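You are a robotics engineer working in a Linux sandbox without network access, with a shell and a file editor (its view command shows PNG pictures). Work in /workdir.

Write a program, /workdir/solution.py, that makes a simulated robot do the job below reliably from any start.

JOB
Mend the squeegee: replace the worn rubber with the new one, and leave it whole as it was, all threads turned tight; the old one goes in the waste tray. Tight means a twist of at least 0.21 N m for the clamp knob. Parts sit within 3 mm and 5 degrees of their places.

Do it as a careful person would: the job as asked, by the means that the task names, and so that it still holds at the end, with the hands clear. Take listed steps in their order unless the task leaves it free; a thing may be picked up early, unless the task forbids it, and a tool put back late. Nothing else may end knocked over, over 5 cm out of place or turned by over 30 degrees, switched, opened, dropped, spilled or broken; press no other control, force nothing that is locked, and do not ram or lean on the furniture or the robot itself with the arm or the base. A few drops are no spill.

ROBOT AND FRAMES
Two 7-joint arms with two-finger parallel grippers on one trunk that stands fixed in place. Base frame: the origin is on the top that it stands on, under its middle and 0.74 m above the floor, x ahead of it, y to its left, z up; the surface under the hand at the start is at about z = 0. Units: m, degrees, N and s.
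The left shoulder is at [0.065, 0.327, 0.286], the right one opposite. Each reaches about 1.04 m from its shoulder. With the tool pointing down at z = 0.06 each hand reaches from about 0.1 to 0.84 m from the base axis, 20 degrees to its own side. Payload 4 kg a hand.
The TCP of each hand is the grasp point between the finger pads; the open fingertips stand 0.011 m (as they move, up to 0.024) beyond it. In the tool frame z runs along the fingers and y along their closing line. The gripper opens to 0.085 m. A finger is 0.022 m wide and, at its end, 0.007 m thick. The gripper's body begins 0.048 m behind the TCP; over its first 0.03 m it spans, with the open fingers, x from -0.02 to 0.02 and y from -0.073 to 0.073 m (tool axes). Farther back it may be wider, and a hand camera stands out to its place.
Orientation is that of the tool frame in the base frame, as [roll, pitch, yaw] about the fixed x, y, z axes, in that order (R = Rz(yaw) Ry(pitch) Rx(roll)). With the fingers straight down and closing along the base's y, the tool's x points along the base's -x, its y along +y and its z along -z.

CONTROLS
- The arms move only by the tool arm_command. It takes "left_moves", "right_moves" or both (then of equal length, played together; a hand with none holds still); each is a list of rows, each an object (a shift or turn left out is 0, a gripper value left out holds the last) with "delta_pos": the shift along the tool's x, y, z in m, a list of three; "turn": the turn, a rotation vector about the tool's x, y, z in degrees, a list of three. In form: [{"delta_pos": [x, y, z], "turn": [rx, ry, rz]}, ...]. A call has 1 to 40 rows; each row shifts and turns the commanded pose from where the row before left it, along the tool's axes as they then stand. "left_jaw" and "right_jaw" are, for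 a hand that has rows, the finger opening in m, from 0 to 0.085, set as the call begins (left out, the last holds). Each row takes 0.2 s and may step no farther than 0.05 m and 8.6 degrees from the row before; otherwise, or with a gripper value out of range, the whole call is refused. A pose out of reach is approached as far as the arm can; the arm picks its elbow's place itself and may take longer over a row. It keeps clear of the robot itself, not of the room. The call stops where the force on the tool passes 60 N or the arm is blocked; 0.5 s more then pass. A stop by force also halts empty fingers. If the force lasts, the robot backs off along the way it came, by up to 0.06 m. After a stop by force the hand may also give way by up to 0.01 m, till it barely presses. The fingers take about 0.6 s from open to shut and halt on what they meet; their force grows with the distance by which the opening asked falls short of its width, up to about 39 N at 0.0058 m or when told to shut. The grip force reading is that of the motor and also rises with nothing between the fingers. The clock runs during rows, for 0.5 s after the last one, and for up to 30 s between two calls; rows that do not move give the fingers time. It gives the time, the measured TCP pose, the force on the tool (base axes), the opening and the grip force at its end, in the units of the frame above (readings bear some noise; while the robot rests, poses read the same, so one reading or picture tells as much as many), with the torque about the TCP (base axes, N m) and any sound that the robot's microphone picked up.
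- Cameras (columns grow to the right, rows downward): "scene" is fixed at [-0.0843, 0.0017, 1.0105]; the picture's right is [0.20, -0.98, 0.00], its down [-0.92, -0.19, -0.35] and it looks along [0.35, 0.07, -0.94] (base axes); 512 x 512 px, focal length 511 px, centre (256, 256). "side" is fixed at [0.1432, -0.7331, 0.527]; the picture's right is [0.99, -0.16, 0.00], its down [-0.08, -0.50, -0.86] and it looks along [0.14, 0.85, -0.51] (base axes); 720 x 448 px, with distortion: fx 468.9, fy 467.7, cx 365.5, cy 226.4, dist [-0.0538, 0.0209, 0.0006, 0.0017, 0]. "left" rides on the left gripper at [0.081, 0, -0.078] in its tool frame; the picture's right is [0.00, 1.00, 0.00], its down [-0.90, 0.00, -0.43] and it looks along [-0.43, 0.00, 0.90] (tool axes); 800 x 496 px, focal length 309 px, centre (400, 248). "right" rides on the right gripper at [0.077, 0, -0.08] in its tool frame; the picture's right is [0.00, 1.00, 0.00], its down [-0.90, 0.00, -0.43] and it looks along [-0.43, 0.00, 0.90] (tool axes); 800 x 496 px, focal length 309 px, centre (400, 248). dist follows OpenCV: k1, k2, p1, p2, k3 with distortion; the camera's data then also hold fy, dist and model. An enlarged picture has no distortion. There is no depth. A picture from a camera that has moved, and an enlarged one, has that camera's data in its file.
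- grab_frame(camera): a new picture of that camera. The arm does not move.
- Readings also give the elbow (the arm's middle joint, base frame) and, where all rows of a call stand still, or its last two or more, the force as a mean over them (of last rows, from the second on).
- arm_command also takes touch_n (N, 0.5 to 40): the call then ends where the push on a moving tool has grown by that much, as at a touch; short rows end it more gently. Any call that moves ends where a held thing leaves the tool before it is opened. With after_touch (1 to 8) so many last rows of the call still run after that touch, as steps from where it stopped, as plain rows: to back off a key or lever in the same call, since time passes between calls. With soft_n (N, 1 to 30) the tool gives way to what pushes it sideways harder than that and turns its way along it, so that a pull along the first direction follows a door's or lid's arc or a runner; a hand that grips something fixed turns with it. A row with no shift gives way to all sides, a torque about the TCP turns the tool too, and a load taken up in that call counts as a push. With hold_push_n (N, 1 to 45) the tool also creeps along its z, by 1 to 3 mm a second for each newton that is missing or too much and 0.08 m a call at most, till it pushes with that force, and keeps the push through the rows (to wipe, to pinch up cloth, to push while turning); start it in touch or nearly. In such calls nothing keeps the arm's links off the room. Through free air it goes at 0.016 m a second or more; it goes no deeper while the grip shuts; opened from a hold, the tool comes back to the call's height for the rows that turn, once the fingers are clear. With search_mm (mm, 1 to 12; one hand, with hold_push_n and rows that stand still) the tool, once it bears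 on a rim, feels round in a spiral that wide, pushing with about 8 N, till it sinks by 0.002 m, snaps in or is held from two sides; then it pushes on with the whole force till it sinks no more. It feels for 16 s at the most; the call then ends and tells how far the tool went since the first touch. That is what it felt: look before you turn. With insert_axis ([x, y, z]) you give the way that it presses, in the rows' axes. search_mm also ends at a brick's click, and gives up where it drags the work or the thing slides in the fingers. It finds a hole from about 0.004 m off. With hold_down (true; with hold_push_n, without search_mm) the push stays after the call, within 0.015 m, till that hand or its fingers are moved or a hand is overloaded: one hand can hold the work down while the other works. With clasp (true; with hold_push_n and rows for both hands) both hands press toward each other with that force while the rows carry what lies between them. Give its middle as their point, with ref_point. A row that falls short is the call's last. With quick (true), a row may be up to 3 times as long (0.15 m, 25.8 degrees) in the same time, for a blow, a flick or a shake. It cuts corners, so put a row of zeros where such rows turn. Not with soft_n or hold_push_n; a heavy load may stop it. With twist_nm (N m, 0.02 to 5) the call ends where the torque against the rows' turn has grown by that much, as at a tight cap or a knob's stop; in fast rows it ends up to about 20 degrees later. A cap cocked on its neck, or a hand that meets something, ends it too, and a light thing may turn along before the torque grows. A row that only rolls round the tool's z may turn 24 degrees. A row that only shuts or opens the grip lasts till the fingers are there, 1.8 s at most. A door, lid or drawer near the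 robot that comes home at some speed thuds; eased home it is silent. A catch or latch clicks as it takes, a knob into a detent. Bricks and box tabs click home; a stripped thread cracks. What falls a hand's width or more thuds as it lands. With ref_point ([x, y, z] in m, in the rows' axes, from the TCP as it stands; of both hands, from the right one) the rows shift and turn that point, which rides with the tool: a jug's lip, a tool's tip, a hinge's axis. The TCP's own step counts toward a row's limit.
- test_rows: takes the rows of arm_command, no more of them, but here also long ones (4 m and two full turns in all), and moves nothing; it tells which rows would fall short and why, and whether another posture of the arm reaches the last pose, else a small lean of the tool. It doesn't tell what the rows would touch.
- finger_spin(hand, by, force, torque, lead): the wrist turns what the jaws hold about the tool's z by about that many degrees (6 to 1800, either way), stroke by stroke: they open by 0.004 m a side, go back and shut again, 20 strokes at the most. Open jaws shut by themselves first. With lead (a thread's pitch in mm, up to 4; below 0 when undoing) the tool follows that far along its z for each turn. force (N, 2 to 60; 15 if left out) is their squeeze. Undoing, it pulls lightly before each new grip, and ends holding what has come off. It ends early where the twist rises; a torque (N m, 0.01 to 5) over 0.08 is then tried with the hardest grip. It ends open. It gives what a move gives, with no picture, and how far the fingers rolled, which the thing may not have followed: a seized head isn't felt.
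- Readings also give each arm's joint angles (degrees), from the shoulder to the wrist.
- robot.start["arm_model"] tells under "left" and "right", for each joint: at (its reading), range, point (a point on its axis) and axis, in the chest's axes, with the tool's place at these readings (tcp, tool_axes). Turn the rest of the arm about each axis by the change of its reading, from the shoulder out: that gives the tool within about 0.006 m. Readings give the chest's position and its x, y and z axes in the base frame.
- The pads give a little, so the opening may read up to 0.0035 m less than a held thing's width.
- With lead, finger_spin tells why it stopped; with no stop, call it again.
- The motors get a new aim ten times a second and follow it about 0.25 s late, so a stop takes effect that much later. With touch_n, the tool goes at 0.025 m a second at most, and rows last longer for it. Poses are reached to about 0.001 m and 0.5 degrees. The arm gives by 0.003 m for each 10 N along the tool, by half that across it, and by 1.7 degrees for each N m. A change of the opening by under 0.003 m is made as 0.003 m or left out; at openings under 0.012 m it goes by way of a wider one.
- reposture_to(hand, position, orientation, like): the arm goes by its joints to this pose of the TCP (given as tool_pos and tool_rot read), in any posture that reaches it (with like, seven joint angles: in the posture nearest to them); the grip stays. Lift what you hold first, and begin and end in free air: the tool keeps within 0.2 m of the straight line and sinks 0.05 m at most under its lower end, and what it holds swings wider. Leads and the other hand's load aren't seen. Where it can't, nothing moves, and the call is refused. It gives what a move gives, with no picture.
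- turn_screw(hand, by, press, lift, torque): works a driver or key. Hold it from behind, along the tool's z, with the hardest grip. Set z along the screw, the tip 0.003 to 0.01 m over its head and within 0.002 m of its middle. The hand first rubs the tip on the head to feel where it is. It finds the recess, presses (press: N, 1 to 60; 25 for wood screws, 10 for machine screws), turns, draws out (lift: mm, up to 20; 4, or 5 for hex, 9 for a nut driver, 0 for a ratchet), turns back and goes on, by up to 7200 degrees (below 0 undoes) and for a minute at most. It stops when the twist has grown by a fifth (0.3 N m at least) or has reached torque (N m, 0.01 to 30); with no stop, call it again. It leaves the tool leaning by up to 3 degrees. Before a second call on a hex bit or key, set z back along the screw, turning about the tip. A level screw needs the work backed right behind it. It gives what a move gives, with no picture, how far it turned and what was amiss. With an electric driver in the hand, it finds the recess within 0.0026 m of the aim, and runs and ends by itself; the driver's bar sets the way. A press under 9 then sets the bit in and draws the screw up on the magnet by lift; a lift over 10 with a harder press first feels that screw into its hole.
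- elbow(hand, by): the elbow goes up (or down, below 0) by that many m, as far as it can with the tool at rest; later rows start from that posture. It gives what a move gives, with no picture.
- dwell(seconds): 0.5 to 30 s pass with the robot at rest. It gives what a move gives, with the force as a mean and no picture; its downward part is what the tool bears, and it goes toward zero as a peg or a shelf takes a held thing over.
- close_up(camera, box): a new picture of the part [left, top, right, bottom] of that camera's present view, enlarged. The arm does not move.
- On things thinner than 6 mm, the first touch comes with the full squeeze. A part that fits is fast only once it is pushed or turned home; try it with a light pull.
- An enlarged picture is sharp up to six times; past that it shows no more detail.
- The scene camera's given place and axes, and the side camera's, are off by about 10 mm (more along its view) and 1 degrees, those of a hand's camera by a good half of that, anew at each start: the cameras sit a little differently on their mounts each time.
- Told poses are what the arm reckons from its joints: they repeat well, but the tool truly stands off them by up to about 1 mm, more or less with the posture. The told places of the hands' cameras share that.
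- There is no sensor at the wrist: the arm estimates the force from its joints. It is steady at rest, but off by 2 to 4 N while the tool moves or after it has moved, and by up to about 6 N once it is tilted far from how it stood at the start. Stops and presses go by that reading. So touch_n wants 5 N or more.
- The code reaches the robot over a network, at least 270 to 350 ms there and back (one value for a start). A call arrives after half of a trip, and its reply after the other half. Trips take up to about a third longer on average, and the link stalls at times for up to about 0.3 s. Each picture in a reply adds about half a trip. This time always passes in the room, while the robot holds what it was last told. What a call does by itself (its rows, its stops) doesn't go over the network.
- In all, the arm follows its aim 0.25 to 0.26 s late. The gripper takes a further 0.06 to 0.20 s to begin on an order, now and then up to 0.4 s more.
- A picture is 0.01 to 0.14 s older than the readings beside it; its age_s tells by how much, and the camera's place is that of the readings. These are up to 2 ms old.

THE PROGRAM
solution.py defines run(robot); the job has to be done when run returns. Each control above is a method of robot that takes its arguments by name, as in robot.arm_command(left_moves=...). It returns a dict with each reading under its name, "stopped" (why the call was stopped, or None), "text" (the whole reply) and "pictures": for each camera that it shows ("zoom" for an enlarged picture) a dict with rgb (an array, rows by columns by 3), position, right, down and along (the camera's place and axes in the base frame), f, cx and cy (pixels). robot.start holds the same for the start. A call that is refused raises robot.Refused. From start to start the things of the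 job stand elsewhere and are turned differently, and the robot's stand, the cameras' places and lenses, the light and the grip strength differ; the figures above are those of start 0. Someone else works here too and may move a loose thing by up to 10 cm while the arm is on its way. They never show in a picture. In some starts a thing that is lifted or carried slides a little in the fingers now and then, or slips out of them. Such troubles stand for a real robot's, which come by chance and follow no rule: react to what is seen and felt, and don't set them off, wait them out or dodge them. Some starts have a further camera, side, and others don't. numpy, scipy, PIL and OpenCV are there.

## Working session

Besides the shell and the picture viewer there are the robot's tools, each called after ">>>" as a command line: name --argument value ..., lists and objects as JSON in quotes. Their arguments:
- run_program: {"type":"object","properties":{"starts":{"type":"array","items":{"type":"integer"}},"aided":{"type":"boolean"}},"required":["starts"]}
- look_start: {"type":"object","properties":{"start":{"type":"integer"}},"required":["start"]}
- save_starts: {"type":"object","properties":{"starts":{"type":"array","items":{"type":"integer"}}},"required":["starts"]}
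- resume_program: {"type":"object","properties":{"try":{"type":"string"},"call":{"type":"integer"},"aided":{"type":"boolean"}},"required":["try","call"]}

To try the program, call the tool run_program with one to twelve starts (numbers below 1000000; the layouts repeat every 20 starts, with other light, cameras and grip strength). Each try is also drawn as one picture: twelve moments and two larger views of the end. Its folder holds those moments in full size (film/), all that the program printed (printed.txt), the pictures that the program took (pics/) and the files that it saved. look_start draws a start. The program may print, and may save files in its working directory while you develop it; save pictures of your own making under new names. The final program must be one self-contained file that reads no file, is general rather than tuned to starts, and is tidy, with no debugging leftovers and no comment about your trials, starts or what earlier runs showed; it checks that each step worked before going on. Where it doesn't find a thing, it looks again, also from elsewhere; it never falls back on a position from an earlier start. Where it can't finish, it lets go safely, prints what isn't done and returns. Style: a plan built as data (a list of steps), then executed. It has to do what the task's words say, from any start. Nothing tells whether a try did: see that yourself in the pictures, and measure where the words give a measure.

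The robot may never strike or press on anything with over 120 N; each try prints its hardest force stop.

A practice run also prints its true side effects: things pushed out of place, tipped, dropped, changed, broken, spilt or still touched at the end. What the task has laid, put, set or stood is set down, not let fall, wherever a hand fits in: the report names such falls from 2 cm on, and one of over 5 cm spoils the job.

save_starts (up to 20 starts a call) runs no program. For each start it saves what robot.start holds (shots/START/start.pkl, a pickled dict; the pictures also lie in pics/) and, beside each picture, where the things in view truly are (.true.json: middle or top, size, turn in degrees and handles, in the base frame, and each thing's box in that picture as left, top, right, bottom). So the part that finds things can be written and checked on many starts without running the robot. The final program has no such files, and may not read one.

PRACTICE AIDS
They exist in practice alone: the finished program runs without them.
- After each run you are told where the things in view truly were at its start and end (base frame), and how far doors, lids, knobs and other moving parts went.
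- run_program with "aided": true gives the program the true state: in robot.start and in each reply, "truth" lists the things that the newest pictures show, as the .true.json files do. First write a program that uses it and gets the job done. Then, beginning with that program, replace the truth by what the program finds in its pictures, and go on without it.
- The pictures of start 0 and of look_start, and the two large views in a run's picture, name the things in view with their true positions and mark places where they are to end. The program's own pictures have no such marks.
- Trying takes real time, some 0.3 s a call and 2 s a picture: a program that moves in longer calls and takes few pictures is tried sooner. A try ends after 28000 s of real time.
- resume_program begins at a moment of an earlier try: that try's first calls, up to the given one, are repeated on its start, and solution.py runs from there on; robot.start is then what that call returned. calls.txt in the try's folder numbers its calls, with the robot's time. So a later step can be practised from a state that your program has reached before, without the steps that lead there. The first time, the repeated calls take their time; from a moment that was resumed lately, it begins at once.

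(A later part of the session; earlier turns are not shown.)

>>> run_program --starts '[403,405,407,409,413,414,416,417,418,419,400,411]'

```text
start 403: the program ran to its end; ended at 989 s after 527 calls; force stops 0; side effects: none; picture: runs/035_start403/film.png
truly, at the start (base frame, m): new rubber middle [0.308, 0.435, 0.019], turned -79.0 degrees; clamp bar middle [0.364, 0.11, 0.04], turned -90.0 degrees; clamp knob middle [0.378, 0.176, 0.045], turned -90.0 degrees; clamp knob middle [0.378, 0.044, 0.045], turned -90.0 degrees; worn rubber middle [0.34, 0.11, 0.025], turned -90.0 degrees; waste top [0.249, -0.219, 0.004], turned -96.0 degrees; squeegee leaflet middle [0.576, 0.003, 0.133], turned -91.0 degrees; ribbed rest middle [0.308, 0.435, 0.007], turned -79.0 degrees; squeegee holder middle [0.37, 0.11, 0.032], turned -90.0 degrees; waste tray middle [0.249, -0.219, 0.015], turned -96.0 degrees
truly, at the end (base frame, m): new rubber middle [0.34, 0.111, 0.025], turned -90.0 degrees; clamp bar middle [0.364, 0.111, 0.04], turned -90.0 degrees; clamp knob middle [0.379, 0.177, 0.045], turned -16.0 degrees; clamp knob middle [0.378, 0.045, 0.045], turned -9.0 degrees; worn rubber middle [0.249, -0.22, 0.009], turned -97.0 degrees; waste top [0.249, -0.22, 0.004], turned -96.0 degrees; ribbed rest middle [0.308, 0.435, 0.007], turned -79.0 degrees
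1. find the squeegee
2. calibrate the hands' cameras
3. find the new rubber and the waste tray
4. take off the first knob
5. take off the second knob
6. lift off the clamp bar
7. lay the worn rubber in the waste tray
8. lay the new rubber in the holder
9. put the clamp bar back
10. put the first knob on
11. turn the first knob tight
   tight at 0.32 N m
12. put the second knob on
13. turn the second knob tight
   tight at 0.34 N m
14. take the hands clear
The squeegee is mended.

start 405: the program ran to its end; ended at 963 s after 520 calls; force stops 0; side effects: none; picture: runs/035_start405/film.png
truly, at the start (base frame, m): new rubber middle [0.333, 0.325, 0.019], turned -112.0 degrees; clamp bar middle [0.364, 0.01, 0.04], turned -90.0 degrees; clamp knob middle [0.378, 0.076, 0.045], turned -90.0 degrees; clamp knob middle [0.378, -0.056, 0.045], turned -90.0 degrees; worn rubber middle [0.34, 0.01, 0.025], turned -90.0 degrees; waste top [0.275, -0.326, 0.004], turned -109.0 degrees; squeegee leaflet middle [0.658, 0.008, 0.133], turned -109.0 degrees; ribbed rest middle [0.333, 0.325, 0.007], turned -112.0 degrees; squeegee holder middle [0.37, 0.01, 0.032], turned -90.0 degrees; waste tray middle [0.275, -0.326, 0.015], turned -109.0 degrees; carton middle [0.72, -0.45, 0.04], turned -85.0 degrees
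truly, at the end (base frame, m): new rubber middle [0.34, 0.01, 0.025], turned -90.0 degrees; clamp bar middle [0.364, 0.011, 0.04], turned -91.0 degrees; clamp knob middle [0.378, 0.076, 0.045], turned -11.0 degrees; clamp knob middle [0.378, -0.056, 0.045], turned 0.0 degrees; worn rubber middle [0.275, -0.327, 0.009], turned -109.0 degrees; waste top [0.274, -0.327, 0.004], turned -109.0 degrees
1. find the squeegee
2. calibrate the hands' cameras
3. find the new rubber and the waste tray
4. take off the first knob
5. take off the second knob
6. lift off the clamp bar
7. lay the worn rubber in the waste tray
8. lay the new rubber in the holder
9. put the clamp bar back
10. put the first knob on
11. turn the first knob tight
   tight at 0.34 N m
12. put the second knob on
13. turn the second knob tight
   tight at 0.35 N m
14. take the hands clear
The squeegee is mended.

start 407: the program ran to its end; ended at 903 s after 468 calls; force stops 0; side effects: none; picture: runs/035_start407/film.png
truly, at the start (base frame, m): new rubber middle [0.357, -0.089, 0.019], turned 10.0 degrees; clamp bar middle [0.59, 0.014, 0.04], turned 0.0 degrees; clamp knob middle [0.524, 0.028, 0.045], turned 0.0 degrees; clamp knob middle [0.656, 0.028, 0.045], turned 0.0 degrees; worn rubber middle [0.59, -0.01, 0.025], turned 0.0 degrees; waste top [0.864, -0.089, 0.004], turned -23.0 degrees; squeegee leaflet middle [0.516, 0.273, 0.133], turned -11.0 degrees; ribbed rest middle [0.357, -0.089, 0.007], turned 10.0 degrees; squeegee holder middle [0.59, 0.02, 0.032], turned 0.0 degrees
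truly, at the end (base frame, m): new rubber middle [0.59, -0.01, 0.025], turned 0.0 degrees; clamp bar middle [0.59, 0.013, 0.04], turned 0.0 degrees; clamp knob middle [0.525, 0.028, 0.045], turned 80.0 degrees; clamp knob middle [0.657, 0.028, 0.045], turned 77.0 degrees; worn rubber middle [0.865, -0.088, 0.009], turned -23.0 degrees; waste top [0.864, -0.089, 0.004], turned -23.0 degrees; squeegee leaflet middle [0.516, 0.273, 0.133], turned -11.0 degrees
1. find the squeegee
2. calibrate the hands' cameras
3. find the new rubber and the waste tray
4. take off the first knob
5. take off the second knob
6. lift off the clamp bar
7. lay the worn rubber in the waste tray
8. lay the new rubber in the holder
9. put the clamp bar back
10. put the first knob on
11. turn the first knob tight
   tight at 0.32 N m
12. put the second knob on
13. turn the second knob tight
   tight at 0.33 N m
14. take the hands clear
The squeegee is mended.

start 409: the program ran to its end; ended at 952 s after 508 calls; force stops 0; side effects: none; picture: runs/035_start409/film.png
truly, at the start (base frame, m): new rubber middle [0.277, 0.278, 0.019], turned -105.0 degrees; clamp bar middle [0.364, 0.01, 0.04], turned -90.0 degrees; clamp knob middle [0.378, 0.076, 0.045], turned -90.0 degrees; clamp knob middle [0.378, -0.056, 0.045], turned -90.0 degrees; worn rubber middle [0.34, 0.01, 0.025], turned -90.0 degrees; waste top [0.258, -0.279, 0.004], turned -79.0 degrees; squeegee leaflet middle [0.573, 0.073, 0.133], turned -97.0 degrees; squeegee holder middle [0.37, 0.01, 0.032], turned -90.0 degrees; ribbed rest middle [0.277, 0.278, 0.007], turned -105.0 degrees; waste tray middle [0.258, -0.279, 0.015], turned -79.0 degrees
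truly, at the end (base frame, m): new rubber middle [0.34, 0.01, 0.025], turned -90.0 degrees; clamp bar middle [0.363, 0.01, 0.04], turned -90.0 degrees; clamp knob middle [0.379, 0.076, 0.045], turned 3.0 degrees; clamp knob middle [0.378, -0.056, 0.045], turned -6.0 degrees; worn rubber middle [0.258, -0.279, 0.009], turned -79.0 degrees; waste top [0.258, -0.279, 0.004], turned -79.0 degrees
1. find the squeegee
2. calibrate the hands' cameras
3. find the new rubber and the waste tray
4. take off the first knob
5. take off the second knob
6. lift off the clamp bar
7. lay the worn rubber in the waste tray
8. lay the new rubber in the holder
9. put the clamp bar back
10. put the first knob on
11. turn the first knob tight
   tight at 0.33 N m
12. put the second knob on
13. turn the second knob tight
   tight at 0.32 N m
14. take the hands clear
The squeegee is mended.

start 413: the program ran to its end; ended at 972 s after 512 calls; force stops 0; side effects: none; picture: runs/035_start413/film.png
truly, at the start (base frame, m): new rubber middle [0.148, 0.202, 0.019], turned -96.0 degrees; clamp bar middle [0.264, -0.04, 0.04], turned -90.0 degrees; clamp knob middle [0.278, 0.026, 0.045], turned -90.0 degrees; clamp knob middle [0.278, -0.106, 0.045], turned -90.0 degrees; worn rubber middle [0.24, -0.04, 0.025], turned -90.0 degrees; waste top [0.267, -0.357, 0.004], turned -101.0 degrees; squeegee leaflet middle [0.513, 0.058, 0.133], turned -88.0 degrees; waste tray middle [0.267, -0.357, 0.015], turned -101.0 degrees; carton middle [0.62, -0.5, 0.04], turned -85.0 degrees; squeegee holder middle [0.27, -0.04, 0.032], turned -90.0 degrees
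truly, at the end (base frame, m): new rubber middle [0.24, -0.04, 0.025], turned -90.0 degrees; clamp bar middle [0.264, -0.04, 0.04], turned -90.0 degrees; clamp knob middle [0.279, 0.026, 0.045], turned -8.0 degrees; clamp knob middle [0.278, -0.106, 0.045], turned -7.0 degrees; worn rubber middle [0.267, -0.359, 0.009], turned -100.0 degrees; waste top [0.267, -0.358, 0.004], turned -101.0 degrees
1. find the squeegee
2. calibrate the hands' cameras
3. find the new rubber and the waste tray
4. take off the first knob
5. take off the second knob
6. lift off the clamp bar
7. lay the worn rubber in the waste tray
8. lay the new rubber in the holder
9. put the clamp bar back
10. put the first knob on
11. turn the first knob tight
   tight at 0.34 N m
12. put the second knob on
13. turn the second knob tight
   tight at 0.32 N m
14. take the hands clear
The squeegee is mended.

start 414: the program ran to its end; ended at 1031 s after 558 calls; force stops 0; side effects: none; picture: runs/035_start414/film.png
truly, at the start (base frame, m): new rubber middle [0.262, 0.215, 0.019], turned -80.0 degrees; clamp bar middle [0.214, -0.04, 0.04], turned -90.0 degrees; clamp knob middle [0.228, 0.026, 0.045], turned -90.0 degrees; clamp knob middle [0.228, -0.106, 0.045], turned -90.0 degrees; worn rubber middle [0.19, -0.04, 0.025], turned -90.0 degrees; waste top [0.244, -0.355, 0.004], turned -89.0 degrees; squeegee leaflet middle [0.454, -0.063, 0.133], turned -91.0 degrees; carton middle [0.57, -0.5, 0.04], turned -85.0 degrees; waste tray middle [0.244, -0.355, 0.015], turned -89.0 degrees; squeegee holder middle [0.22, -0.04, 0.032], turned -90.0 degrees; ribbed rest middle [0.262, 0.215, 0.007], turned -80.0 degrees
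truly, at the end (base frame, m): new rubber middle [0.19, -0.04, 0.025], turned -90.0 degrees; clamp bar middle [0.214, -0.04, 0.04], turned -91.0 degrees; clamp knob middle [0.228, 0.026, 0.045], turned 11.0 degrees; clamp knob middle [0.228, -0.106, 0.045], turned -30.0 degrees; worn rubber middle [0.244, -0.354, 0.009], turned -89.0 degrees; waste top [0.244, -0.356, 0.004], turned -89.0 degrees
1. find the squeegee
2. calibrate the hands' cameras
3. find the new rubber and the waste tray
4. take off the first knob
5. take off the second knob
6. lift off the clamp bar
7. lay the worn rubber in the waste tray
8. lay the new rubber in the holder
9. put the clamp bar back
10. put the first knob on
11. turn the first knob tight
   tight at 0.34 N m
12. put the second knob on
13. turn the second knob tight
   tight at 0.29 N m
14. take the hands clear
The squeegee is mended.

start 416: the program ran to its end; ended at 1045 s after 556 calls; force stops 0; side effects: none; picture: runs/035_start416/film.png
truly, at the start (base frame, m): new rubber middle [0.183, 0.34, 0.019], turned -92.0 degrees; clamp bar middle [0.264, 0.06, 0.04], turned -90.0 degrees; clamp knob middle [0.278, 0.126, 0.045], turned -90.0 degrees; clamp knob middle [0.278, -0.006, 0.045], turned -90.0 degrees; worn rubber middle [0.24, 0.06, 0.025], turned -90.0 degrees; waste top [0.317, -0.245, 0.004], turned -122.0 degrees; squeegee leaflet middle [0.576, -0.048, 0.133], turned -89.0 degrees; squeegee holder middle [0.27, 0.06, 0.032], turned -90.0 degrees; waste tray middle [0.317, -0.245, 0.015], turned -122.0 degrees; ribbed rest middle [0.183, 0.34, 0.007], turned -92.0 degrees
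truly, at the end (base frame, m): new rubber middle [0.24, 0.06, 0.025], turned -90.0 degrees; clamp bar middle [0.264, 0.06, 0.04], turned -90.0 degrees; clamp knob middle [0.278, 0.125, 0.045], turned 0.0 degrees; clamp knob middle [0.278, -0.007, 0.045], turned -13.0 degrees; worn rubber middle [0.318, -0.245, 0.009], turned -122.0 degrees; waste top [0.317, -0.245, 0.004], turned -122.0 degrees
1. find the squeegee
2. calibrate the hands' cameras
3. find the new rubber and the waste tray
4. take off the first knob
5. take off the second knob
6. lift off the clamp bar
7. lay the worn rubber in the waste tray
8. lay the new rubber in the holder
9. put the clamp bar back
10. put the first knob on
11. turn the first knob tight
   tight at 0.33 N m
12. put the second knob on
13. turn the second knob tight
   tight at 0.34 N m
14. take the hands clear
The squeegee is mended.

start 417: the program ran to its end; ended at 1066 s after 573 calls; force stops 0; side effects: none; picture: runs/035_start417/film.png
truly, at the start (base frame, m): new rubber middle [0.281, 0.285, 0.019], turned -77.0 degrees; clamp bar middle [0.314, -0.04, 0.04], turned -90.0 degrees; clamp knob middle [0.328, 0.026, 0.045], turned -90.0 degrees; clamp knob middle [0.328, -0.106, 0.045], turned -90.0 degrees; worn rubber middle [0.29, -0.04, 0.025], turned -90.0 degrees; waste top [0.242, -0.38, 0.004], turned -84.0 degrees; squeegee leaflet middle [0.554, -0.073, 0.133], turned -89.0 degrees; squeegee holder middle [0.32, -0.04, 0.032], turned -90.0 degrees; waste tray middle [0.242, -0.38, 0.015], turned -84.0 degrees; ribbed rest middle [0.281, 0.285, 0.007], turned -77.0 degrees; carton middle [0.67, -0.5, 0.04], turned -85.0 degrees
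truly, at the end (base frame, m): new rubber middle [0.29, -0.04, 0.025], turned -90.0 degrees; clamp bar middle [0.314, -0.039, 0.04], turned -90.0 degrees; clamp knob middle [0.329, 0.026, 0.045], turned -21.0 degrees; clamp knob middle [0.329, -0.106, 0.045], turned -14.0 degrees; worn rubber middle [0.242, -0.381, 0.009], turned -84.0 degrees; waste top [0.242, -0.381, 0.004], turned -84.0 degrees
1. find the squeegee
2. calibrate the hands' cameras
3. find the new rubber and the waste tray
4. take off the first knob
5. take off the second knob
6. lift off the clamp bar
7. lay the worn rubber in the waste tray
8. lay the new rubber in the holder
9. put the clamp bar back
10. put the first knob on
11. turn the first knob tight
   tight at 0.32 N m
12. put the second knob on
   the fingers have no proper hold on the second knob
   the second knob does not lie as expected
13. turn the second knob tight
   tight at 0.35 N m
14. take the hands clear
The squeegee is mended.

start 418: the program ran to its end; ended at 961 s after 528 calls; force stops 0; side effects: none; picture: runs/035_start418/film.png
truly, at the start (base frame, m): new rubber middle [0.277, 0.335, 0.019], turned -85.0 degrees; clamp bar middle [0.314, 0.01, 0.04], turned -90.0 degrees; clamp knob middle [0.328, 0.076, 0.045], turned -90.0 degrees; clamp knob middle [0.328, -0.056, 0.045], turned -90.0 degrees; worn rubber middle [0.29, 0.01, 0.025], turned -90.0 degrees; waste top [0.447, -0.318, 0.004], turned -58.0 degrees; squeegee leaflet middle [0.501, 0.131, 0.133], turned -84.0 degrees; waste tray middle [0.447, -0.318, 0.015], turned -58.0 degrees; squeegee holder middle [0.32, 0.01, 0.032], turned -90.0 degrees; ribbed rest middle [0.277, 0.335, 0.007], turned -85.0 degrees
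truly, at the end (base frame, m): new rubber middle [0.29, 0.01, 0.025], turned -90.0 degrees; clamp bar middle [0.314, 0.01, 0.04], turned -90.0 degrees; clamp knob middle [0.328, 0.075, 0.045], turned -14.0 degrees; clamp knob middle [0.328, -0.057, 0.045], turned 0.0 degrees; worn rubber middle [0.448, -0.318, 0.009], turned -58.0 degrees; waste top [0.447, -0.318, 0.004], turned -58.0 degrees
1. find the squeegee
2. calibrate the hands' cameras
3. find the new rubber and the waste tray
4. take off the first knob
5. take off the second knob
6. lift off the clamp bar
7. lay the worn rubber in the waste tray
8. lay the new rubber in the holder
9. put the clamp bar back
10. put the first knob on
11. turn the first knob tight
   tight at 0.26 N m
12. put the second knob on
13. turn the second knob tight
   tight at 0.32 N m
14. take the hands clear
The squeegee is mended.

start 419: the program ran to its end; ended at 902 s after 509 calls; force stops 0; side effects: none; picture: runs/035_start419/film.png
truly, at the start (base frame, m): new rubber middle [0.333, 0.227, 0.019], turned -119.0 degrees; clamp bar middle [0.364, -0.04, 0.04], turned -90.0 degrees; clamp knob middle [0.378, 0.026, 0.045], turned -90.0 degrees; clamp knob middle [0.378, -0.106, 0.045], turned -90.0 degrees; worn rubber middle [0.34, -0.04, 0.025], turned -90.0 degrees; waste top [0.251, -0.304, 0.004], turned -71.0 degrees; ribbed rest middle [0.333, 0.227, 0.007], turned -119.0 degrees; waste tray middle [0.251, -0.304, 0.015], turned -71.0 degrees; squeegee leaflet middle [0.649, -0.004, 0.133], turned -75.0 degrees; squeegee holder middle [0.37, -0.04, 0.032], turned -90.0 degrees; carton middle [0.72, -0.5, 0.04], turned -85.0 degrees
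truly, at the end (base frame, m): new rubber middle [0.34, -0.039, 0.025], turned -91.0 degrees; clamp bar middle [0.363, -0.04, 0.04], turned -90.0 degrees; clamp knob middle [0.378, 0.026, 0.045], turned -13.0 degrees; clamp knob middle [0.378, -0.106, 0.045], turned -16.0 degrees; worn rubber middle [0.251, -0.304, 0.009], turned -71.0 degrees; waste top [0.251, -0.305, 0.004], turned -71.0 degrees
1. find the squeegee
2. calibrate the hands' cameras
3. find the new rubber and the waste tray
4. take off the first knob
5. take off the second knob
6. lift off the clamp bar
7. lay the worn rubber in the waste tray
8. lay the new rubber in the holder
9. put the clamp bar back
10. put the first knob on
11. turn the first knob tight
   tight at 0.32 N m
12. put the second knob on
13. turn the second knob tight
   tight at 0.33 N m
14. take the hands clear
The squeegee is mended.

start 400: the program ran to its end; ended at 934 s after 505 calls; force stops 0; side effects: none; picture: runs/035_start400/film.png
truly, at the start (base frame, m): new rubber middle [0.199, 0.39, 0.019], turned -66.0 degrees; clamp bar middle [0.314, 0.11, 0.04], turned -90.0 degrees; clamp knob middle [0.328, 0.176, 0.045], turned -90.0 degrees; clamp knob middle [0.328, 0.044, 0.045], turned -90.0 degrees; worn rubber middle [0.29, 0.11, 0.025], turned -90.0 degrees; waste top [0.233, -0.19, 0.004], turned -80.0 degrees; squeegee leaflet middle [0.567, 0.121, 0.133], turned -71.0 degrees; squeegee holder middle [0.32, 0.11, 0.032], turned -90.0 degrees; waste tray middle [0.233, -0.19, 0.015], turned -80.0 degrees; ribbed rest middle [0.199, 0.39, 0.007], turned -66.0 degrees
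truly, at the end (base frame, m): new rubber middle [0.289, 0.11, 0.025], turned -90.0 degrees; clamp bar middle [0.314, 0.11, 0.04], turned -90.0 degrees; clamp knob middle [0.328, 0.175, 0.045], turned -4.0 degrees; clamp knob middle [0.327, 0.043, 0.045], turned 3.0 degrees; worn rubber middle [0.233, -0.194, 0.009], turned -80.0 degrees; waste top [0.233, -0.194, 0.004], turned -80.0 degrees; ribbed rest middle [0.199, 0.39, 0.007], turned -67.0 degrees
1. find the squeegee
2. calibrate the hands' cameras
3. find the new rubber and the waste tray
4. take off the first knob
5. take off the second knob
6. lift off the clamp bar
7. lay the worn rubber in the waste tray
8. lay the new rubber in the holder
9. put the clamp bar back
10. put the first knob on
11. turn the first knob tight
   tight at 0.32 N m
12. put the second knob on
13. turn the second knob tight
   tight at 0.32 N m
14. take the hands clear
The squeegee is mended.

start 411: the program ran to its end; ended at 943 s after 514 calls; force stops 0; side effects: none; picture: runs/035_start411/film.png
truly, at the start (base frame, m): new rubber middle [0.248, 0.231, 0.019], turned -99.0 degrees; clamp bar middle [0.364, -0.09, 0.04], turned -90.0 degrees; clamp knob middle [0.378, -0.024, 0.045], turned -90.0 degrees; clamp knob middle [0.378, -0.156, 0.045], turned -90.0 degrees; worn rubber middle [0.34, -0.09, 0.025], turned -90.0 degrees; waste top [0.455, -0.414, 0.004], turned -78.0 degrees; waste tray middle [0.455, -0.414, 0.015], turned -78.0 degrees; squeegee leaflet middle [0.594, -0.009, 0.133], turned -106.0 degrees; squeegee holder middle [0.37, -0.09, 0.032], turned -90.0 degrees; carton middle [0.72, -0.55, 0.04], turned -85.0 degrees; ribbed rest middle [0.248, 0.231, 0.007], turned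 -99.0 degrees
truly, at the end (base frame, m): new rubber middle [0.34, -0.091, 0.025], turned -90.0 degrees; clamp bar middle [0.363, -0.09, 0.04], turned -91.0 degrees; clamp knob middle [0.378, -0.025, 0.045], turned -7.0 degrees; clamp knob middle [0.378, -0.157, 0.045], turned -19.0 degrees; worn rubber middle [0.456, -0.413, 0.009], turned -79.0 degrees; waste top [0.455, -0.413, 0.004], turned -78.0 degrees
1. find the squeegee
2. calibrate the hands' cameras
3. find the new rubber and the waste tray
4. take off the first knob
5. take off the second knob
6. lift off the clamp bar
7. lay the worn rubber in the waste tray
8. lay the new rubber in the holder
9. put the clamp bar back
10. put the first knob on
11. turn the first knob tight
   tight at 0.34 N m
12. put the second knob on
13. turn the second knob tight
   tight at 0.32 N m
14. take the hands clear
The squeegee is mended.
```

```bash
cd /workdir && cmp solution.py dev/clean_v3.py && ls runs/035_start418 runs/035_start418/film && head -c 1500 runs/035_start418/calls.txt && cat runs/035_start418/printed.txt
```

```text
runs/035_start418:
calls.txt
film
film.png
pics
printed.txt
solution.py

runs/035_start418/film:
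00_0s.png
01_26s.png
02_62s.png
03_110s.png
04_160s.png
05_229s.png
06_323s.png
07_445s.png
08_581s.png
09_723s.png
10_845s.png
11_961s.png
1 1.3 s arm_command
2 6.5 s reposture_to
3 7.8 s arm_command
4 13.4 s reposture_to
5 13.6 s grab_frame
6 15.8 s arm_command
7 17.9 s arm_command
8 19.9 s arm_command
9 21.9 s arm_command
10 24.0 s arm_command
11 26.0 s arm_command
12 26.3 s grab_frame
13 26.7 s test_rows
14 28.9 s arm_command
15 31.0 s arm_command
16 33.0 s arm_command
17 34.9 s arm_command
18 36.9 s arm_command
19 38.2 s dwell
20 38.5 s close_up
21 39.0 s test_rows
22 40.6 s arm_command
23 41.9 s dwell
24 42.1 s close_up
25 42.7 s test_rows
26 46.0 s arm_command
27 47.3 s dwell
28 47.6 s close_up
29 48.1 s test_rows
30 51.5 s arm_command
31 52.8 s dwell
32 53.0 s close_up
33 53.6 s test_rows
34 55.1 s arm_command
35 56.4 s dwell
36 56.7 s close_up
37 62.2 s arm_command
38 64.2 s arm_command
39 66.2 s arm_command
40 68.3 s arm_command
41 70.5 s arm_command
42 72.6 s arm_command
43 72.9 s test_rows
44 75.0 s arm_command
45 77.0 s arm_command
46 79.0 s arm_command
47 81.1 s arm_command
48 83.1 s arm_command
49 84.4 s dwell
50 84.7 s close_up
51 85.2 s test_rows
52 86.7 s arm_command
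53 88.0 s dwell
54 88.3 s close_up
55 88.8 s test_rows
56 92.4 s arm_command
57 93.7 s dwell
58 94.0 s close_up
59 94.5 s test_rows
60 98.1 s arm_command
61 99.3 s dwell
62 99.6 s close_up
63 100.2 s test_rows
64 101.7 s arm_command
65 103.0 s dwell
66 103.3 s close_up
67 104.3 s test_rows
68 109.5 s arm_command
69 110.8 s dwell
70 111.1 s close_up
71 112.6 s arm_command
72 114.2 s arm_command
73 117.0 s arm_command
74 119.5 s arm_c1. find the squeegee
2. calibrate the hands' cameras
3. find the new rubber and the waste tray
4. take off the first knob
5. take off the second knob
6. lift off the clamp bar
7. lay the worn rubber in the waste tray
8. lay the new rubber in the holder
9. put the clamp bar back
10. put the first knob on
11. turn the first knob tight
   tight at 0.26 N m
12. put the second knob on
13. turn the second knob tight
   tight at 0.32 N m
14. take the hands clear
The squeegee is mended.
```

View /workdir/runs/035_start418/film.png

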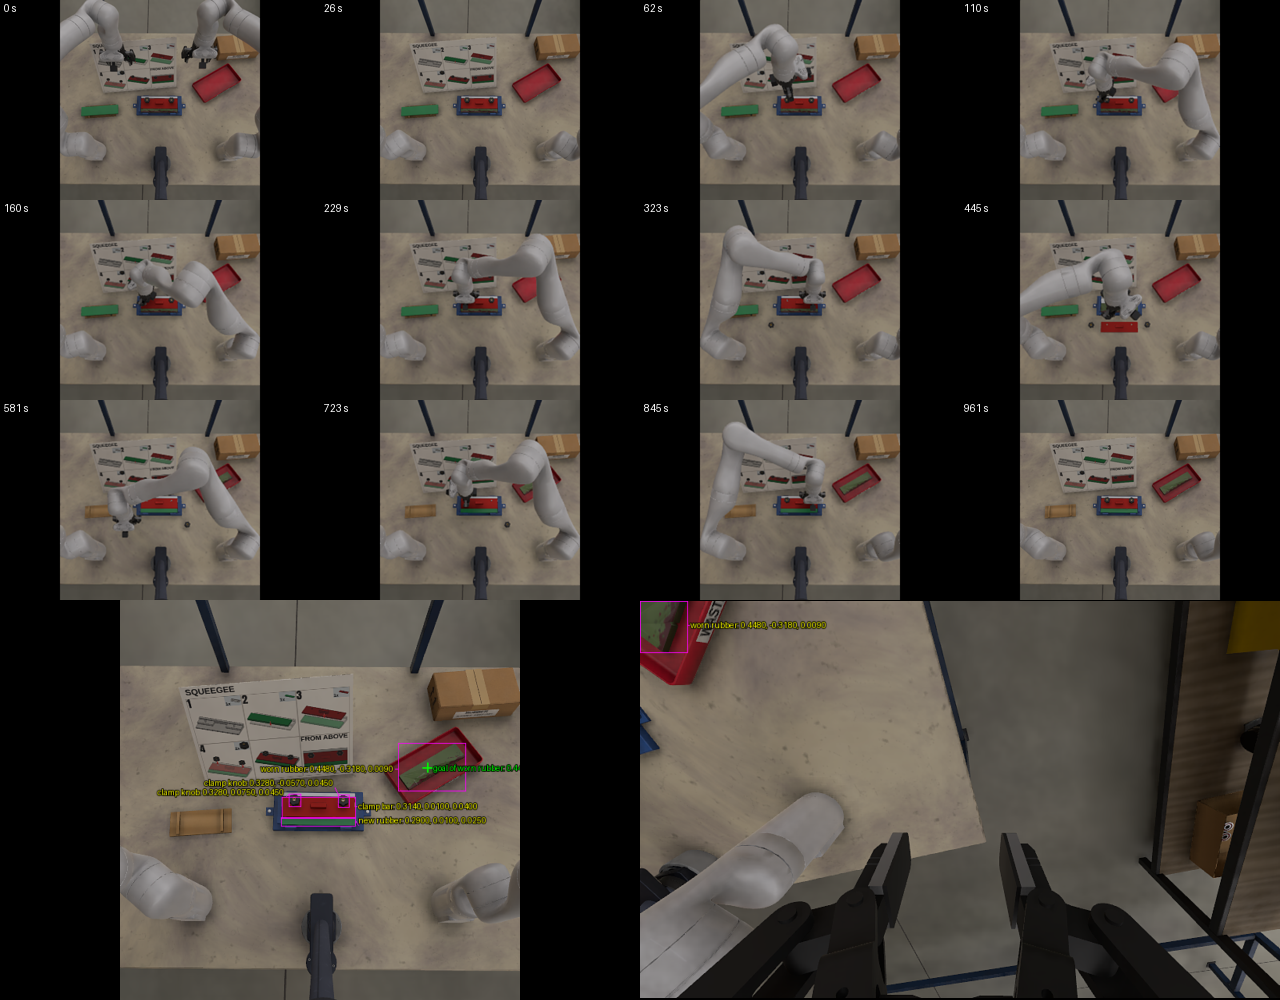

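```bash
cd /workdir && ls runs | tail -50; cat dev/harness.py | head -80; tail -60 runs/031_start316/printed.txt
```

```text
027_start9
028_start1
028_start13
028_start14
028_start2
028_start6
028_start9
029_start9
030_start300
030_start301
030_start302
030_start304
030_start306
030_start307
030_start308
030_start310
030_start311
030_start312
030_start315
030_start316
031_start300
031_start316
032_start0
032_start11
032_start14
032_start16
032_start4
032_start7
033_start0
033_start11
033_start14
033_start16
033_start4
033_start7
034_start0
034_start10
034_start16
034_start7
035_start400
035_start403
035_start405
035_start407
035_start409
035_start411
035_start413
035_start414
035_start416
035_start417
035_start418
035_start419


# ==== DEV HARNESS ====
import time as _time, pickle as _pickle, traceback as _tb, builtins as _b, io as _io, zlib as _zlib, base64 as _b64
np.set_printoptions(precision=1, suppress=True, linewidth=200)
_log = open('log.txt', 'w')
_S = dict(t=0, truth={}, n=0, step=0)
_RESUME = None
_TEST = None
def L(*a):
    _b.print(f"[{_S['t']:.0f} #{_S['n']}]", *a, file=_log, flush=True)
def print(*a):
    L('##', *a)
    if str(a[0]).startswith(('  ', 'Not', 'The')): _b.print(f"[{_S['t']:.0f} s, step {_S['step']}]", *a)
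def _truth(part, place):
    name = 'clamp knob' if part.shape is KNOB else part.name
    ts = _S['truth'].get(name)
    return ts and min(ts, key=lambda t: apart(t['centre'], place.p))
def _err(part, place=None):
    place = place or part.place
    t = _truth(part, place)
    s = f"{part.name} at {place.p * 1e3} ypr {place.yaw:.1f} {place.pitch:.1f} {place.roll:.1f}" + ' ASKEW' * part.askew
    c = place.point(0, 0, {KNOB: -.0105, BAR: .0055, TRAY: -.015}.get(part.shape, -.005))
    return s if not t else s + f" ERR {(c - t['centre']) * 1e3} {wrap(place.yaw - t['yaw'], 180):.1f} tilt {t.get('tilt')}"
class _Robot:
    def __init__(s, r): s.r, s.start, s.Refused = r, r.start, r.Refused
    def __getattr__(s, name):
        def call(**k):
            try: rep = getattr(s.r, name)(**k)
            except s.r.Refused as e:
                L('REFUSED', name, e); raise
            _S['rep'] = rep; _S['n'] += 1; _S['t'] = rep.get('t', _S['t']); _S['j'] = {h: [round(a) for a in rep.get(h + '_joint angles', [])] or _S.get('j', {}).get(h) for h in ('left', 'right')}
            if rep.get('truth'):
                for n in {t['name'] for t in rep['truth']}: _S['truth'][n] = [t for t in rep['truth'] if t['name'] == n and 'centre' in t]
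            extra = ' | '.join(l for l in rep['text'].split('\n') if not l.startswith(('t:', 'left_', 'right_', 'chest', 'left joints', 'right joints')))
            extra = extra.replace("the force on the tool changed by as much as was asked; the commanded pose now lies on the row's line, as far along as the tool got", 'touch')
            if extra and name not in ('grab_frame', 'close_up') and 'every row is in reach' not in extra: L('  >', name, extra[:260])
            return rep
        return call
def _wrap(cls, name, after):
    old = getattr(cls, name)
    def new(self, *a, **k):
        r = old(self, *a, **k)
        try: after(self, r, *a, **k)
        except Exception as e: L('log error', name, repr(e))
        return r
    setattr(cls, name, new)
def _save(hand, view, *a, **k):
    keep = dict(view.__dict__); keep['rgb'] = view.rgb.astype(np.uint8); keep['tool'] = (tuple(view.tool[0]), view.tool[1])
    _pickle.dump(dict(view=keep, truth=_S['truth'], around=a), open(f"w{_S['n']:04d}.pkl", 'wb'))
_holder = lambda s: (s.holder.p * 1e3, f'{s.holder.yaw:.2f}', [(t['centre'], t['yaw']) for t in _S['truth'].get('squeegee holder', [])])
_off = lambda h, pose: ((h.pose.p - pose.p) * 1e3, np.subtract(h.pose[1:], pose[1:]))
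_wrap(Hand, 'look', _save)
_wrap(Hand, 'settle', lambda h, r, pose: L('  settle', *_off(h, pose)))
_wrap(Hand, 'lower', lambda h, r, pose, *a: L('  lower', *_off(h, pose), _S['j'][h.name]))
_wrap(Bench, 'sight', lambda s, r, part: L('  sight', _err(part) if r else part.name + ' NONE'))
_wrap(Bench, 'spot', lambda s, r, part, *a: L('  spot', _err(part) if r else part.name + ' NONE'))
_wrap(Bench, 'see_in_hand', lambda s, r, part, **k: L(f'  in hand w={s.hand.opening}', part.in_tool.p * 1e3, np.array(part.in_tool[1:]), _err(part, s.hand.pose.carrying(part.in_tool))))
_wrap(Bench, 'choose', lambda s, r, *a: L(f'  choose {r.hand.name} cost {r.cost:.1f}', *[(np.round(p.p * 1e3).tolist(), *[round(float(v)) for v in p[1:]]) for p in (r.take, r.put)]))
_wrap(Bench, 'measure_holder', lambda s, r, *a: L('  holder', *_holder(s)))
_wrap(Mending, 'calibrate', lambda s, r: L('  cal', *_holder(s), [(h.name, h.correction * 1e3, h.offset * 1e3) for h in s.hands], s.scene_error * 1e3))
_wrap(Hand, 'retire', lambda h, r, b: L('  retired', h.name, _S['j'][h.name]))
_wrap(Hand, 'straighten', lambda h, r: L('  straightened', h.name, _S['j'][h.name]))
_old_stud2 = find_stud_over_bar
def find_stud_over_bar(view, near, *a):
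    r = _old_stud2(view, near, *a); L('  stud', *([None] if r is None else (r * 1e3, (r - near) * 1e3))); return r
_old_stud = find_stud
def find_stud(view, near, *a):
    r = _old_stud(view, near, *a); L('  stud', *([None] if r is None else (r * 1e3, (r - near) * 1e3))); return r
_old_roll = Hand.roll
def _roll(h, angle, jaw=None, rise=0.0):
    _old_roll(h, angle, jaw, rise)
    if jaw is None or jaw == 0:
        ks = _S['truth'].get('clamp knob'); k = ks and min(ks, key=lambda t: apart(t['centre'], h.pose.p))
        _S.setdefault('rolls', []).append((round(angle, 1), h.twist, h.opening, k and k['yaw']))
Hand.roll = _roll
def _rolls(s, r, *a):
    L('  rolls', ' '.join(f'{a:g}:{t:.2f}:{w * 1e3:.1f}:{y}' for a, t, w, y in _S.pop('rolls', [])))
_wrap(Mending, 'tighten', _rolls); _wrap(Mending, 'take_off', _rolls)
class _P(_pickle.Pickler):
[673 s, step 10]    the first knob does not lie as expected
[1082 s, step 14] The squeegee is mended.
real 1106 robot 1081.5
```

```bash
cd /workdir && python3 - <<'E'
from PIL import Image, ImageDraw
import glob
ds=sorted(glob.glob('runs/035_start*'))
W=Image.new('RGB',(4*400,3*400))
for i,d in enumerate(ds):
    im=Image.open(sorted(glob.glob(d+'/film/*.png'))[-1]).convert('RGB').resize((400,400),Image.LANCZOS)
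    ImageDraw.Draw(im).text((4,4),d[-3:],fill=(255,255,0))
    W.paste(im,(400*(i%4),400*(i//4)))
W.save('/tmp/ends035.png')
E
```

```text
(no output)
```

View /tmp/ends035.png

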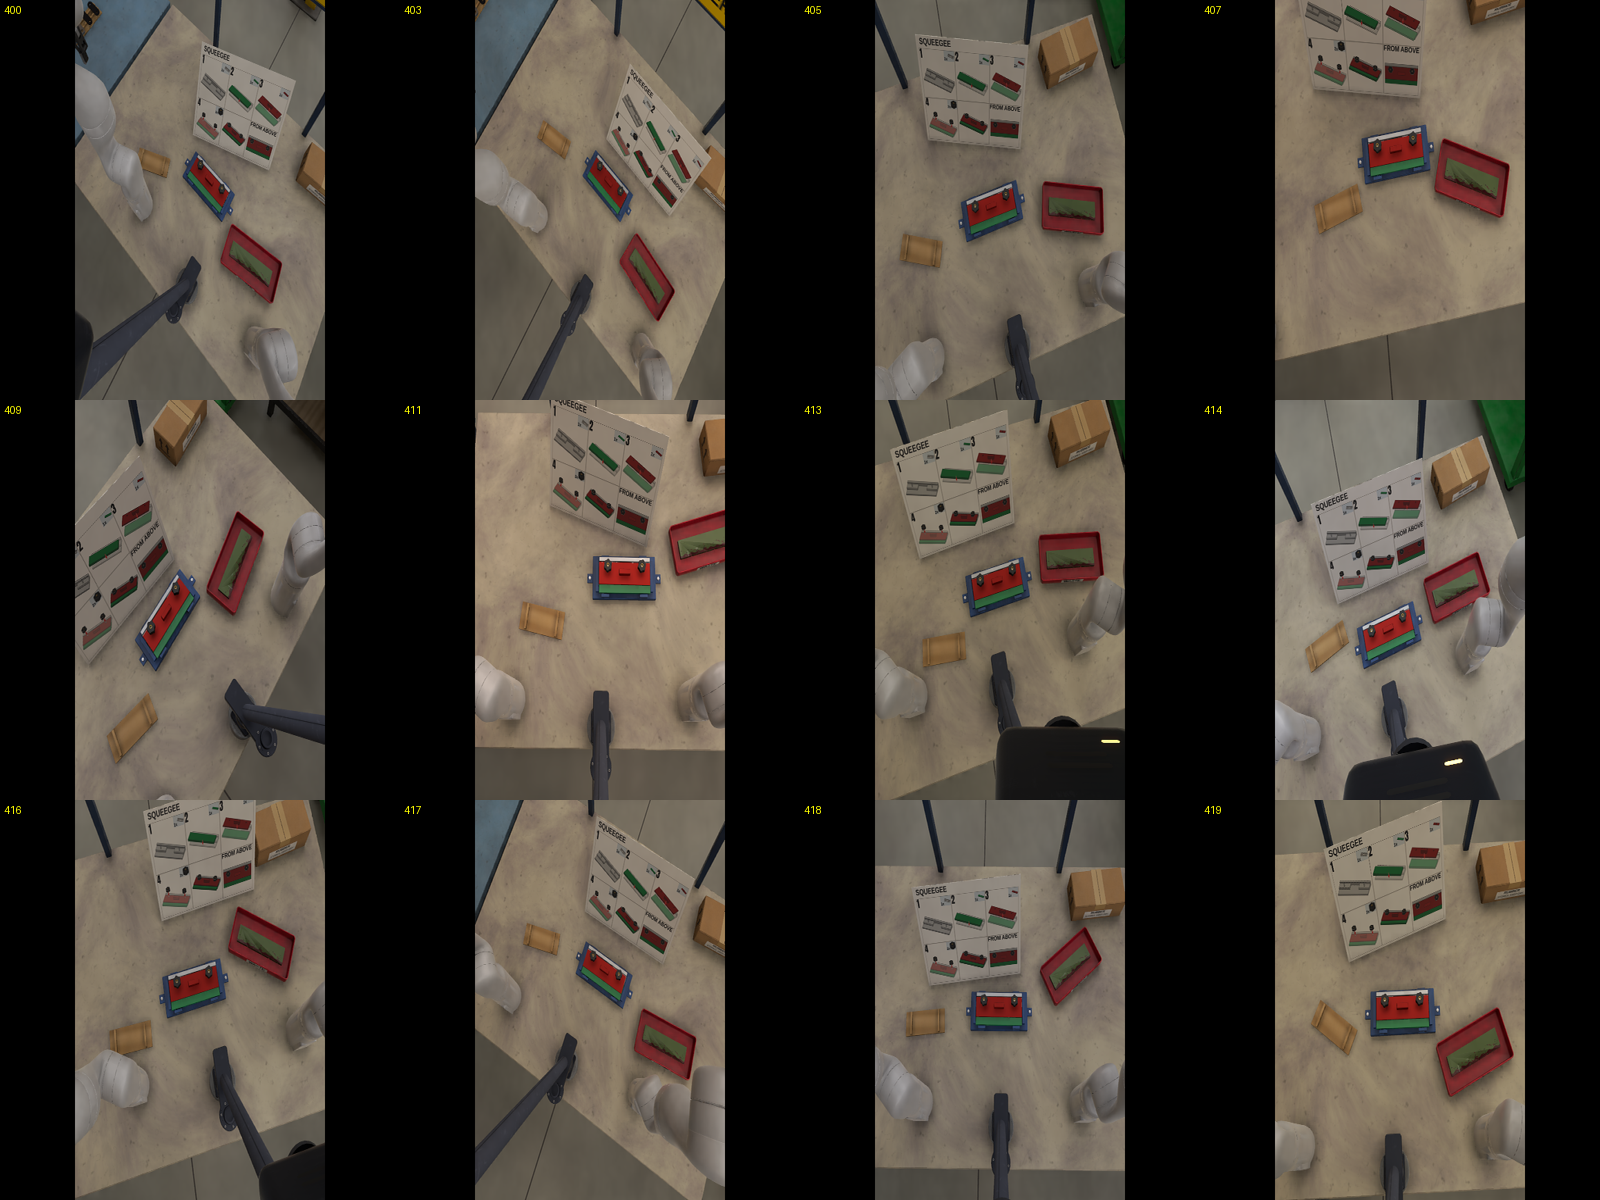

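```bash
cd /workdir && for d in runs/031_start316 runs/031_start300; do grep -h "rolls" $d/log.txt | tail -2 | cut -c1-2500; done; ls dev; ls runs/*/log.txt | wc -l
```

```text
[867 #478]   rolls -120:0.29:29.6:-84.0 -120:0.15:30.9:157.0 -120:0.00:30.9:37.0 -120:0.16:29.6:-84.0 -120:0.14:30.9:156.0 -120:0.19:30.9:36.0 -120:0.02:29.6:-84.0 -120:0.04:30.9:156.0 -120:0.17:30.9:36.0 -120:0.04:29.6:-84.0 -120:0.15:30.9:156.0 -120:0.19:30.9:36.0 -120:0.15:29.6:-84.0 -120:0.16:30.9:156.0 -120:0.02:30.9:36.0 -120:0.02:29.6:-85.0 -120:0.06:30.9:156.0 -6:0.13:30.9:150.0 -6:0.23:30.9:144.0 -6:0.19:30.9:138.0 -6:0.20:30.9:132.0 -6:0.16:30.9:126.0 -6:0.13:30.9:120.0 -6:0.21:30.9:114.0 -6:0.14:30.9:108.0 -6:0.29:30.9:102.0 -6:0.15:30.9:96.0 -6:0.19:30.9:90.0 -6:0.16:30.9:84.0 -6:0.13:30.9:78.0 -6:0.09:30.9:72.0 -6:0.18:30.9:66.0 -6:0.13:30.9:60.0 -6:0.22:30.9:54.0 -6:0.24:30.9:48.0 -6:0.25:30.9:42.0 -6:0.26:30.9:36.0 -6:0.31:29.6:30.0 -1.5:0.20:29.6:28.0 -1.5:0.28:29.6:27.0 -1.5:0.19:29.6:25.0 -6:0.19:29.6:20.0 -6:0.44:29.6:14.0 -1.5:0.29:29.6:12.0 -1.5:0.34:29.6:11.0 -1.5:0.44:29.6:10.0 -1.5:0.53:29.6:8.0 -1.5:0.51:29.6:7.0 -1.5:0.53:29.6:5.0 -1.5:0.54:29.6:4.0 -1.5:0.65:29.6:3.0 -1.5:0.61:29.6:1.0 -1.5:0.54:29.6:0.0
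[1067 #592]   rolls -120:-0.04:30.3:-79.0 -120:-0.12:30.9:161.0 -120:-0.02:29.9:39.0 -120:-0.10:30.3:-81.0 -120:-0.15:30.9:158.0 -120:-0.11:29.6:37.0 -120:0.00:30.9:-83.0 -120:-0.26:30.9:157.0 -120:-0.06:29.6:36.0 -120:-0.12:30.9:-84.0 -120:-0.32:30.9:155.0 -120:-0.08:29.6:35.0 -120:-0.08:30.9:-86.0 -120:-0.13:30.3:153.0 -120:-0.19:29.9:34.0 -120:0.03:30.9:-86.0 -120:-0.30:30.3:153.0 -6:-0.10:29.9:147.0 -6:-0.18:29.9:141.0 -6:-0.04:29.9:136.0 -6:-0.02:29.9:129.0 -6:0.11:29.9:124.0 -1.5:-0.10:29.9:122.0 -6:-0.09:29.9:116.0 -6:-0.17:29.9:110.0 -6:-0.13:29.9:104.0 -6:-0.09:29.9:98.0 -6:-0.02:29.9:92.0 -6:-0.18:29.9:86.0 -6:-0.13:29.9:80.0 -6:-0.26:29.9:75.0 -6:-0.05:29.9:68.0 -6:-0.16:29.9:62.0 -6:-0.14:29.9:57.0 -6:-0.21:29.9:50.0 -6:-0.12:29.9:44.0 -6:-0.01:29.9:38.0 -6:0.18:29.9:33.0 -1.5:0.05:30.9:31.0 -1.5:-0.09:30.9:30.0 -1.5:-0.11:30.9:28.0 -6:-0.22:30.9:22.0 -6:-0.01:30.9:17.0 -6:0.10:30.9:11.0 -6:-0.07:30.3:11.0 -1.5:-0.03:30.3:11.0 -6:0.11:29.6:10.0 -6:0.25:29.6:5.0 -1.5:0.27:29.6:3.0 -1.5:0.26:29.6:2.0 -1.5:0.24:29.6:1.0 -1.5:0.38:29.6:0.0 -1.5:0.39:29.6:-2.0 -1.5:0.44:29.6:-3.0
[797 #418]   rolls -120:-0.08:29.6:-82.0 -120:0.04:30.8:158.0 -120:0.23:30.8:38.0 -120:-0.25:29.6:-83.0 -120:-0.13:30.8:158.0 -120:-0.07:30.8:37.0 -120:0.04:29.6:-83.0 -120:0.03:30.8:157.0 -120:0.07:30.8:37.0 -120:0.09:29.6:-83.0 -120:0.02:30.8:157.0 -120:0.02:30.8:37.0 -120:-0.10:29.6:-84.0 -120:0.16:30.8:156.0 -120:0.04:30.8:36.0 -120:0.13:29.6:-84.0 -120:-0.05:30.8:156.0 -6:-0.11:30.8:149.0 -6:-0.05:30.8:144.0 -6:0.08:30.8:138.0 -6:0.19:30.8:131.0 -6:-0.02:30.8:126.0 -6:-0.02:30.8:119.0 -6:0.02:30.8:114.0 -6:-0.05:30.8:108.0 -6:-0.14:30.8:101.0 -6:-0.12:30.8:96.0 -6:-0.06:30.8:90.0 -6:0.09:30.8:83.0 -6:0.04:30.8:78.0 -6:0.00:30.8:72.0 -6:0.04:30.8:65.0 -6:0.14:30.8:60.0 -6:0.09:30.8:53.0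 -6:-0.05:30.8:47.0 -6:0.11:30.8:41.0 -6:-0.01:30.8:35.0 -6:0.11:29.6:29.0 -6:0.05:29.6:24.0 -6:0.03:29.6:18.0 -6:0.13:29.6:12.0 -6:0.30:29.6:6.0 -1.5:0.19:29.6:5.0 -1.5:0.26:29.6:4.0 -1.5:0.27:29.6:2.0 -1.5:0.43:29.6:1.0 -1.5:0.41:29.6:-1.0 -1.5:0.53:29.6:-2.0 -1.5:0.64:29.6:-3.0 -1.5:0.51:29.6:-5.0
[993 #531]   rolls -120:0.05:29.6:-85.0 -120:-0.22:30.8:156.0 -120:0.09:30.8:35.0 -120:0.08:29.6:-84.0 -120:-0.01:30.8:156.0 -120:0.11:30.8:36.0 -120:0.03:29.6:-84.0 -120:-0.19:30.8:156.0 -120:-0.05:30.8:35.0 -120:0.07:29.6:-85.0 -120:-0.05:30.8:155.0 -120:-0.05:30.8:35.0 -120:0.00:29.6:-85.0 -120:-0.07:30.8:155.0 -120:-0.07:30.8:35.0 -120:-0.14:29.6:-85.0 -120:-0.13:30.8:155.0 -6:-0.26:30.8:150.0 -6:-0.15:30.8:144.0 -6:0.07:30.8:138.0 -6:-0.02:30.8:131.0 -6:0.18:30.8:126.0 -6:-0.04:30.8:119.0 -6:0.01:30.8:114.0 -6:-0.10:30.8:108.0 -6:-0.03:30.8:101.0 -6:0.01:30.8:96.0 -6:-0.08:30.8:89.0 -6:-0.13:30.8:83.0 -6:0.10:30.8:77.0 -6:-0.01:30.8:72.0 -6:0.24:30.8:65.0 -1.5:0.18:30.8:64.0 -1.5:0.02:30.8:63.0 -1.5:0.01:30.8:61.0 -6:-0.12:30.8:55.0 -6:-0.04:30.8:49.0 -6:-0.07:30.8:43.0 -6:-0.08:30.8:37.0 -6:-0.07:30.8:30.0 -6:-0.08:29.6:24.0 -6:0.10:29.6:19.0 -6:0.15:29.6:13.0 -6:0.11:29.6:7.0 -1.5:0.39:29.6:6.0 -1.5:0.17:29.6:5.0 -1.5:0.40:29.6:3.0 -1.5:0.28:29.6:2.0 -1.5:0.20:29.6:1.0 -1.5:0.31:29.6:-1.0 -1.5:0.33:29.6:-2.0 -1.5:0.18:29.6:-3.0 -1.5:0.18:29.6:-5.0 -1.5:0.37:29.6:-6.0 -1.5:0.24:29.6:-7.0 -1.5:0.38:29.6:-9.0 -1.5:0.43:29.6:-10.0 -1.5:0.39:29.6:-11.0 -1.5:0.27:29.6:-13.0 -1.5:0.37:29.6:-14.0
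aided.py
baseline_v1.py
clean_v2.py
clean_v3.py
col.py
fix.pkl
harness.py
knobv.py
lib.py
mont.py
p1.py
p2.py
p3.py
p4.py
p5.py
p6.py
p7.py
src_v1
src_v2
src_v3
t1.py
t10.py
t11.py
t12.py
t13.py
t14.py
t15.py
t16.py
t17.py
t18.py
t19.py
t2.py
t20.py
t21.py
t22.py
t3.py
t4.py
t5.py
t6.py
t7.py
t8.py
t9.py
test_blind.py
test_drop.py
test_reach.py
test_rim.py
test_stand.py
tools.py
v0.py
82
```

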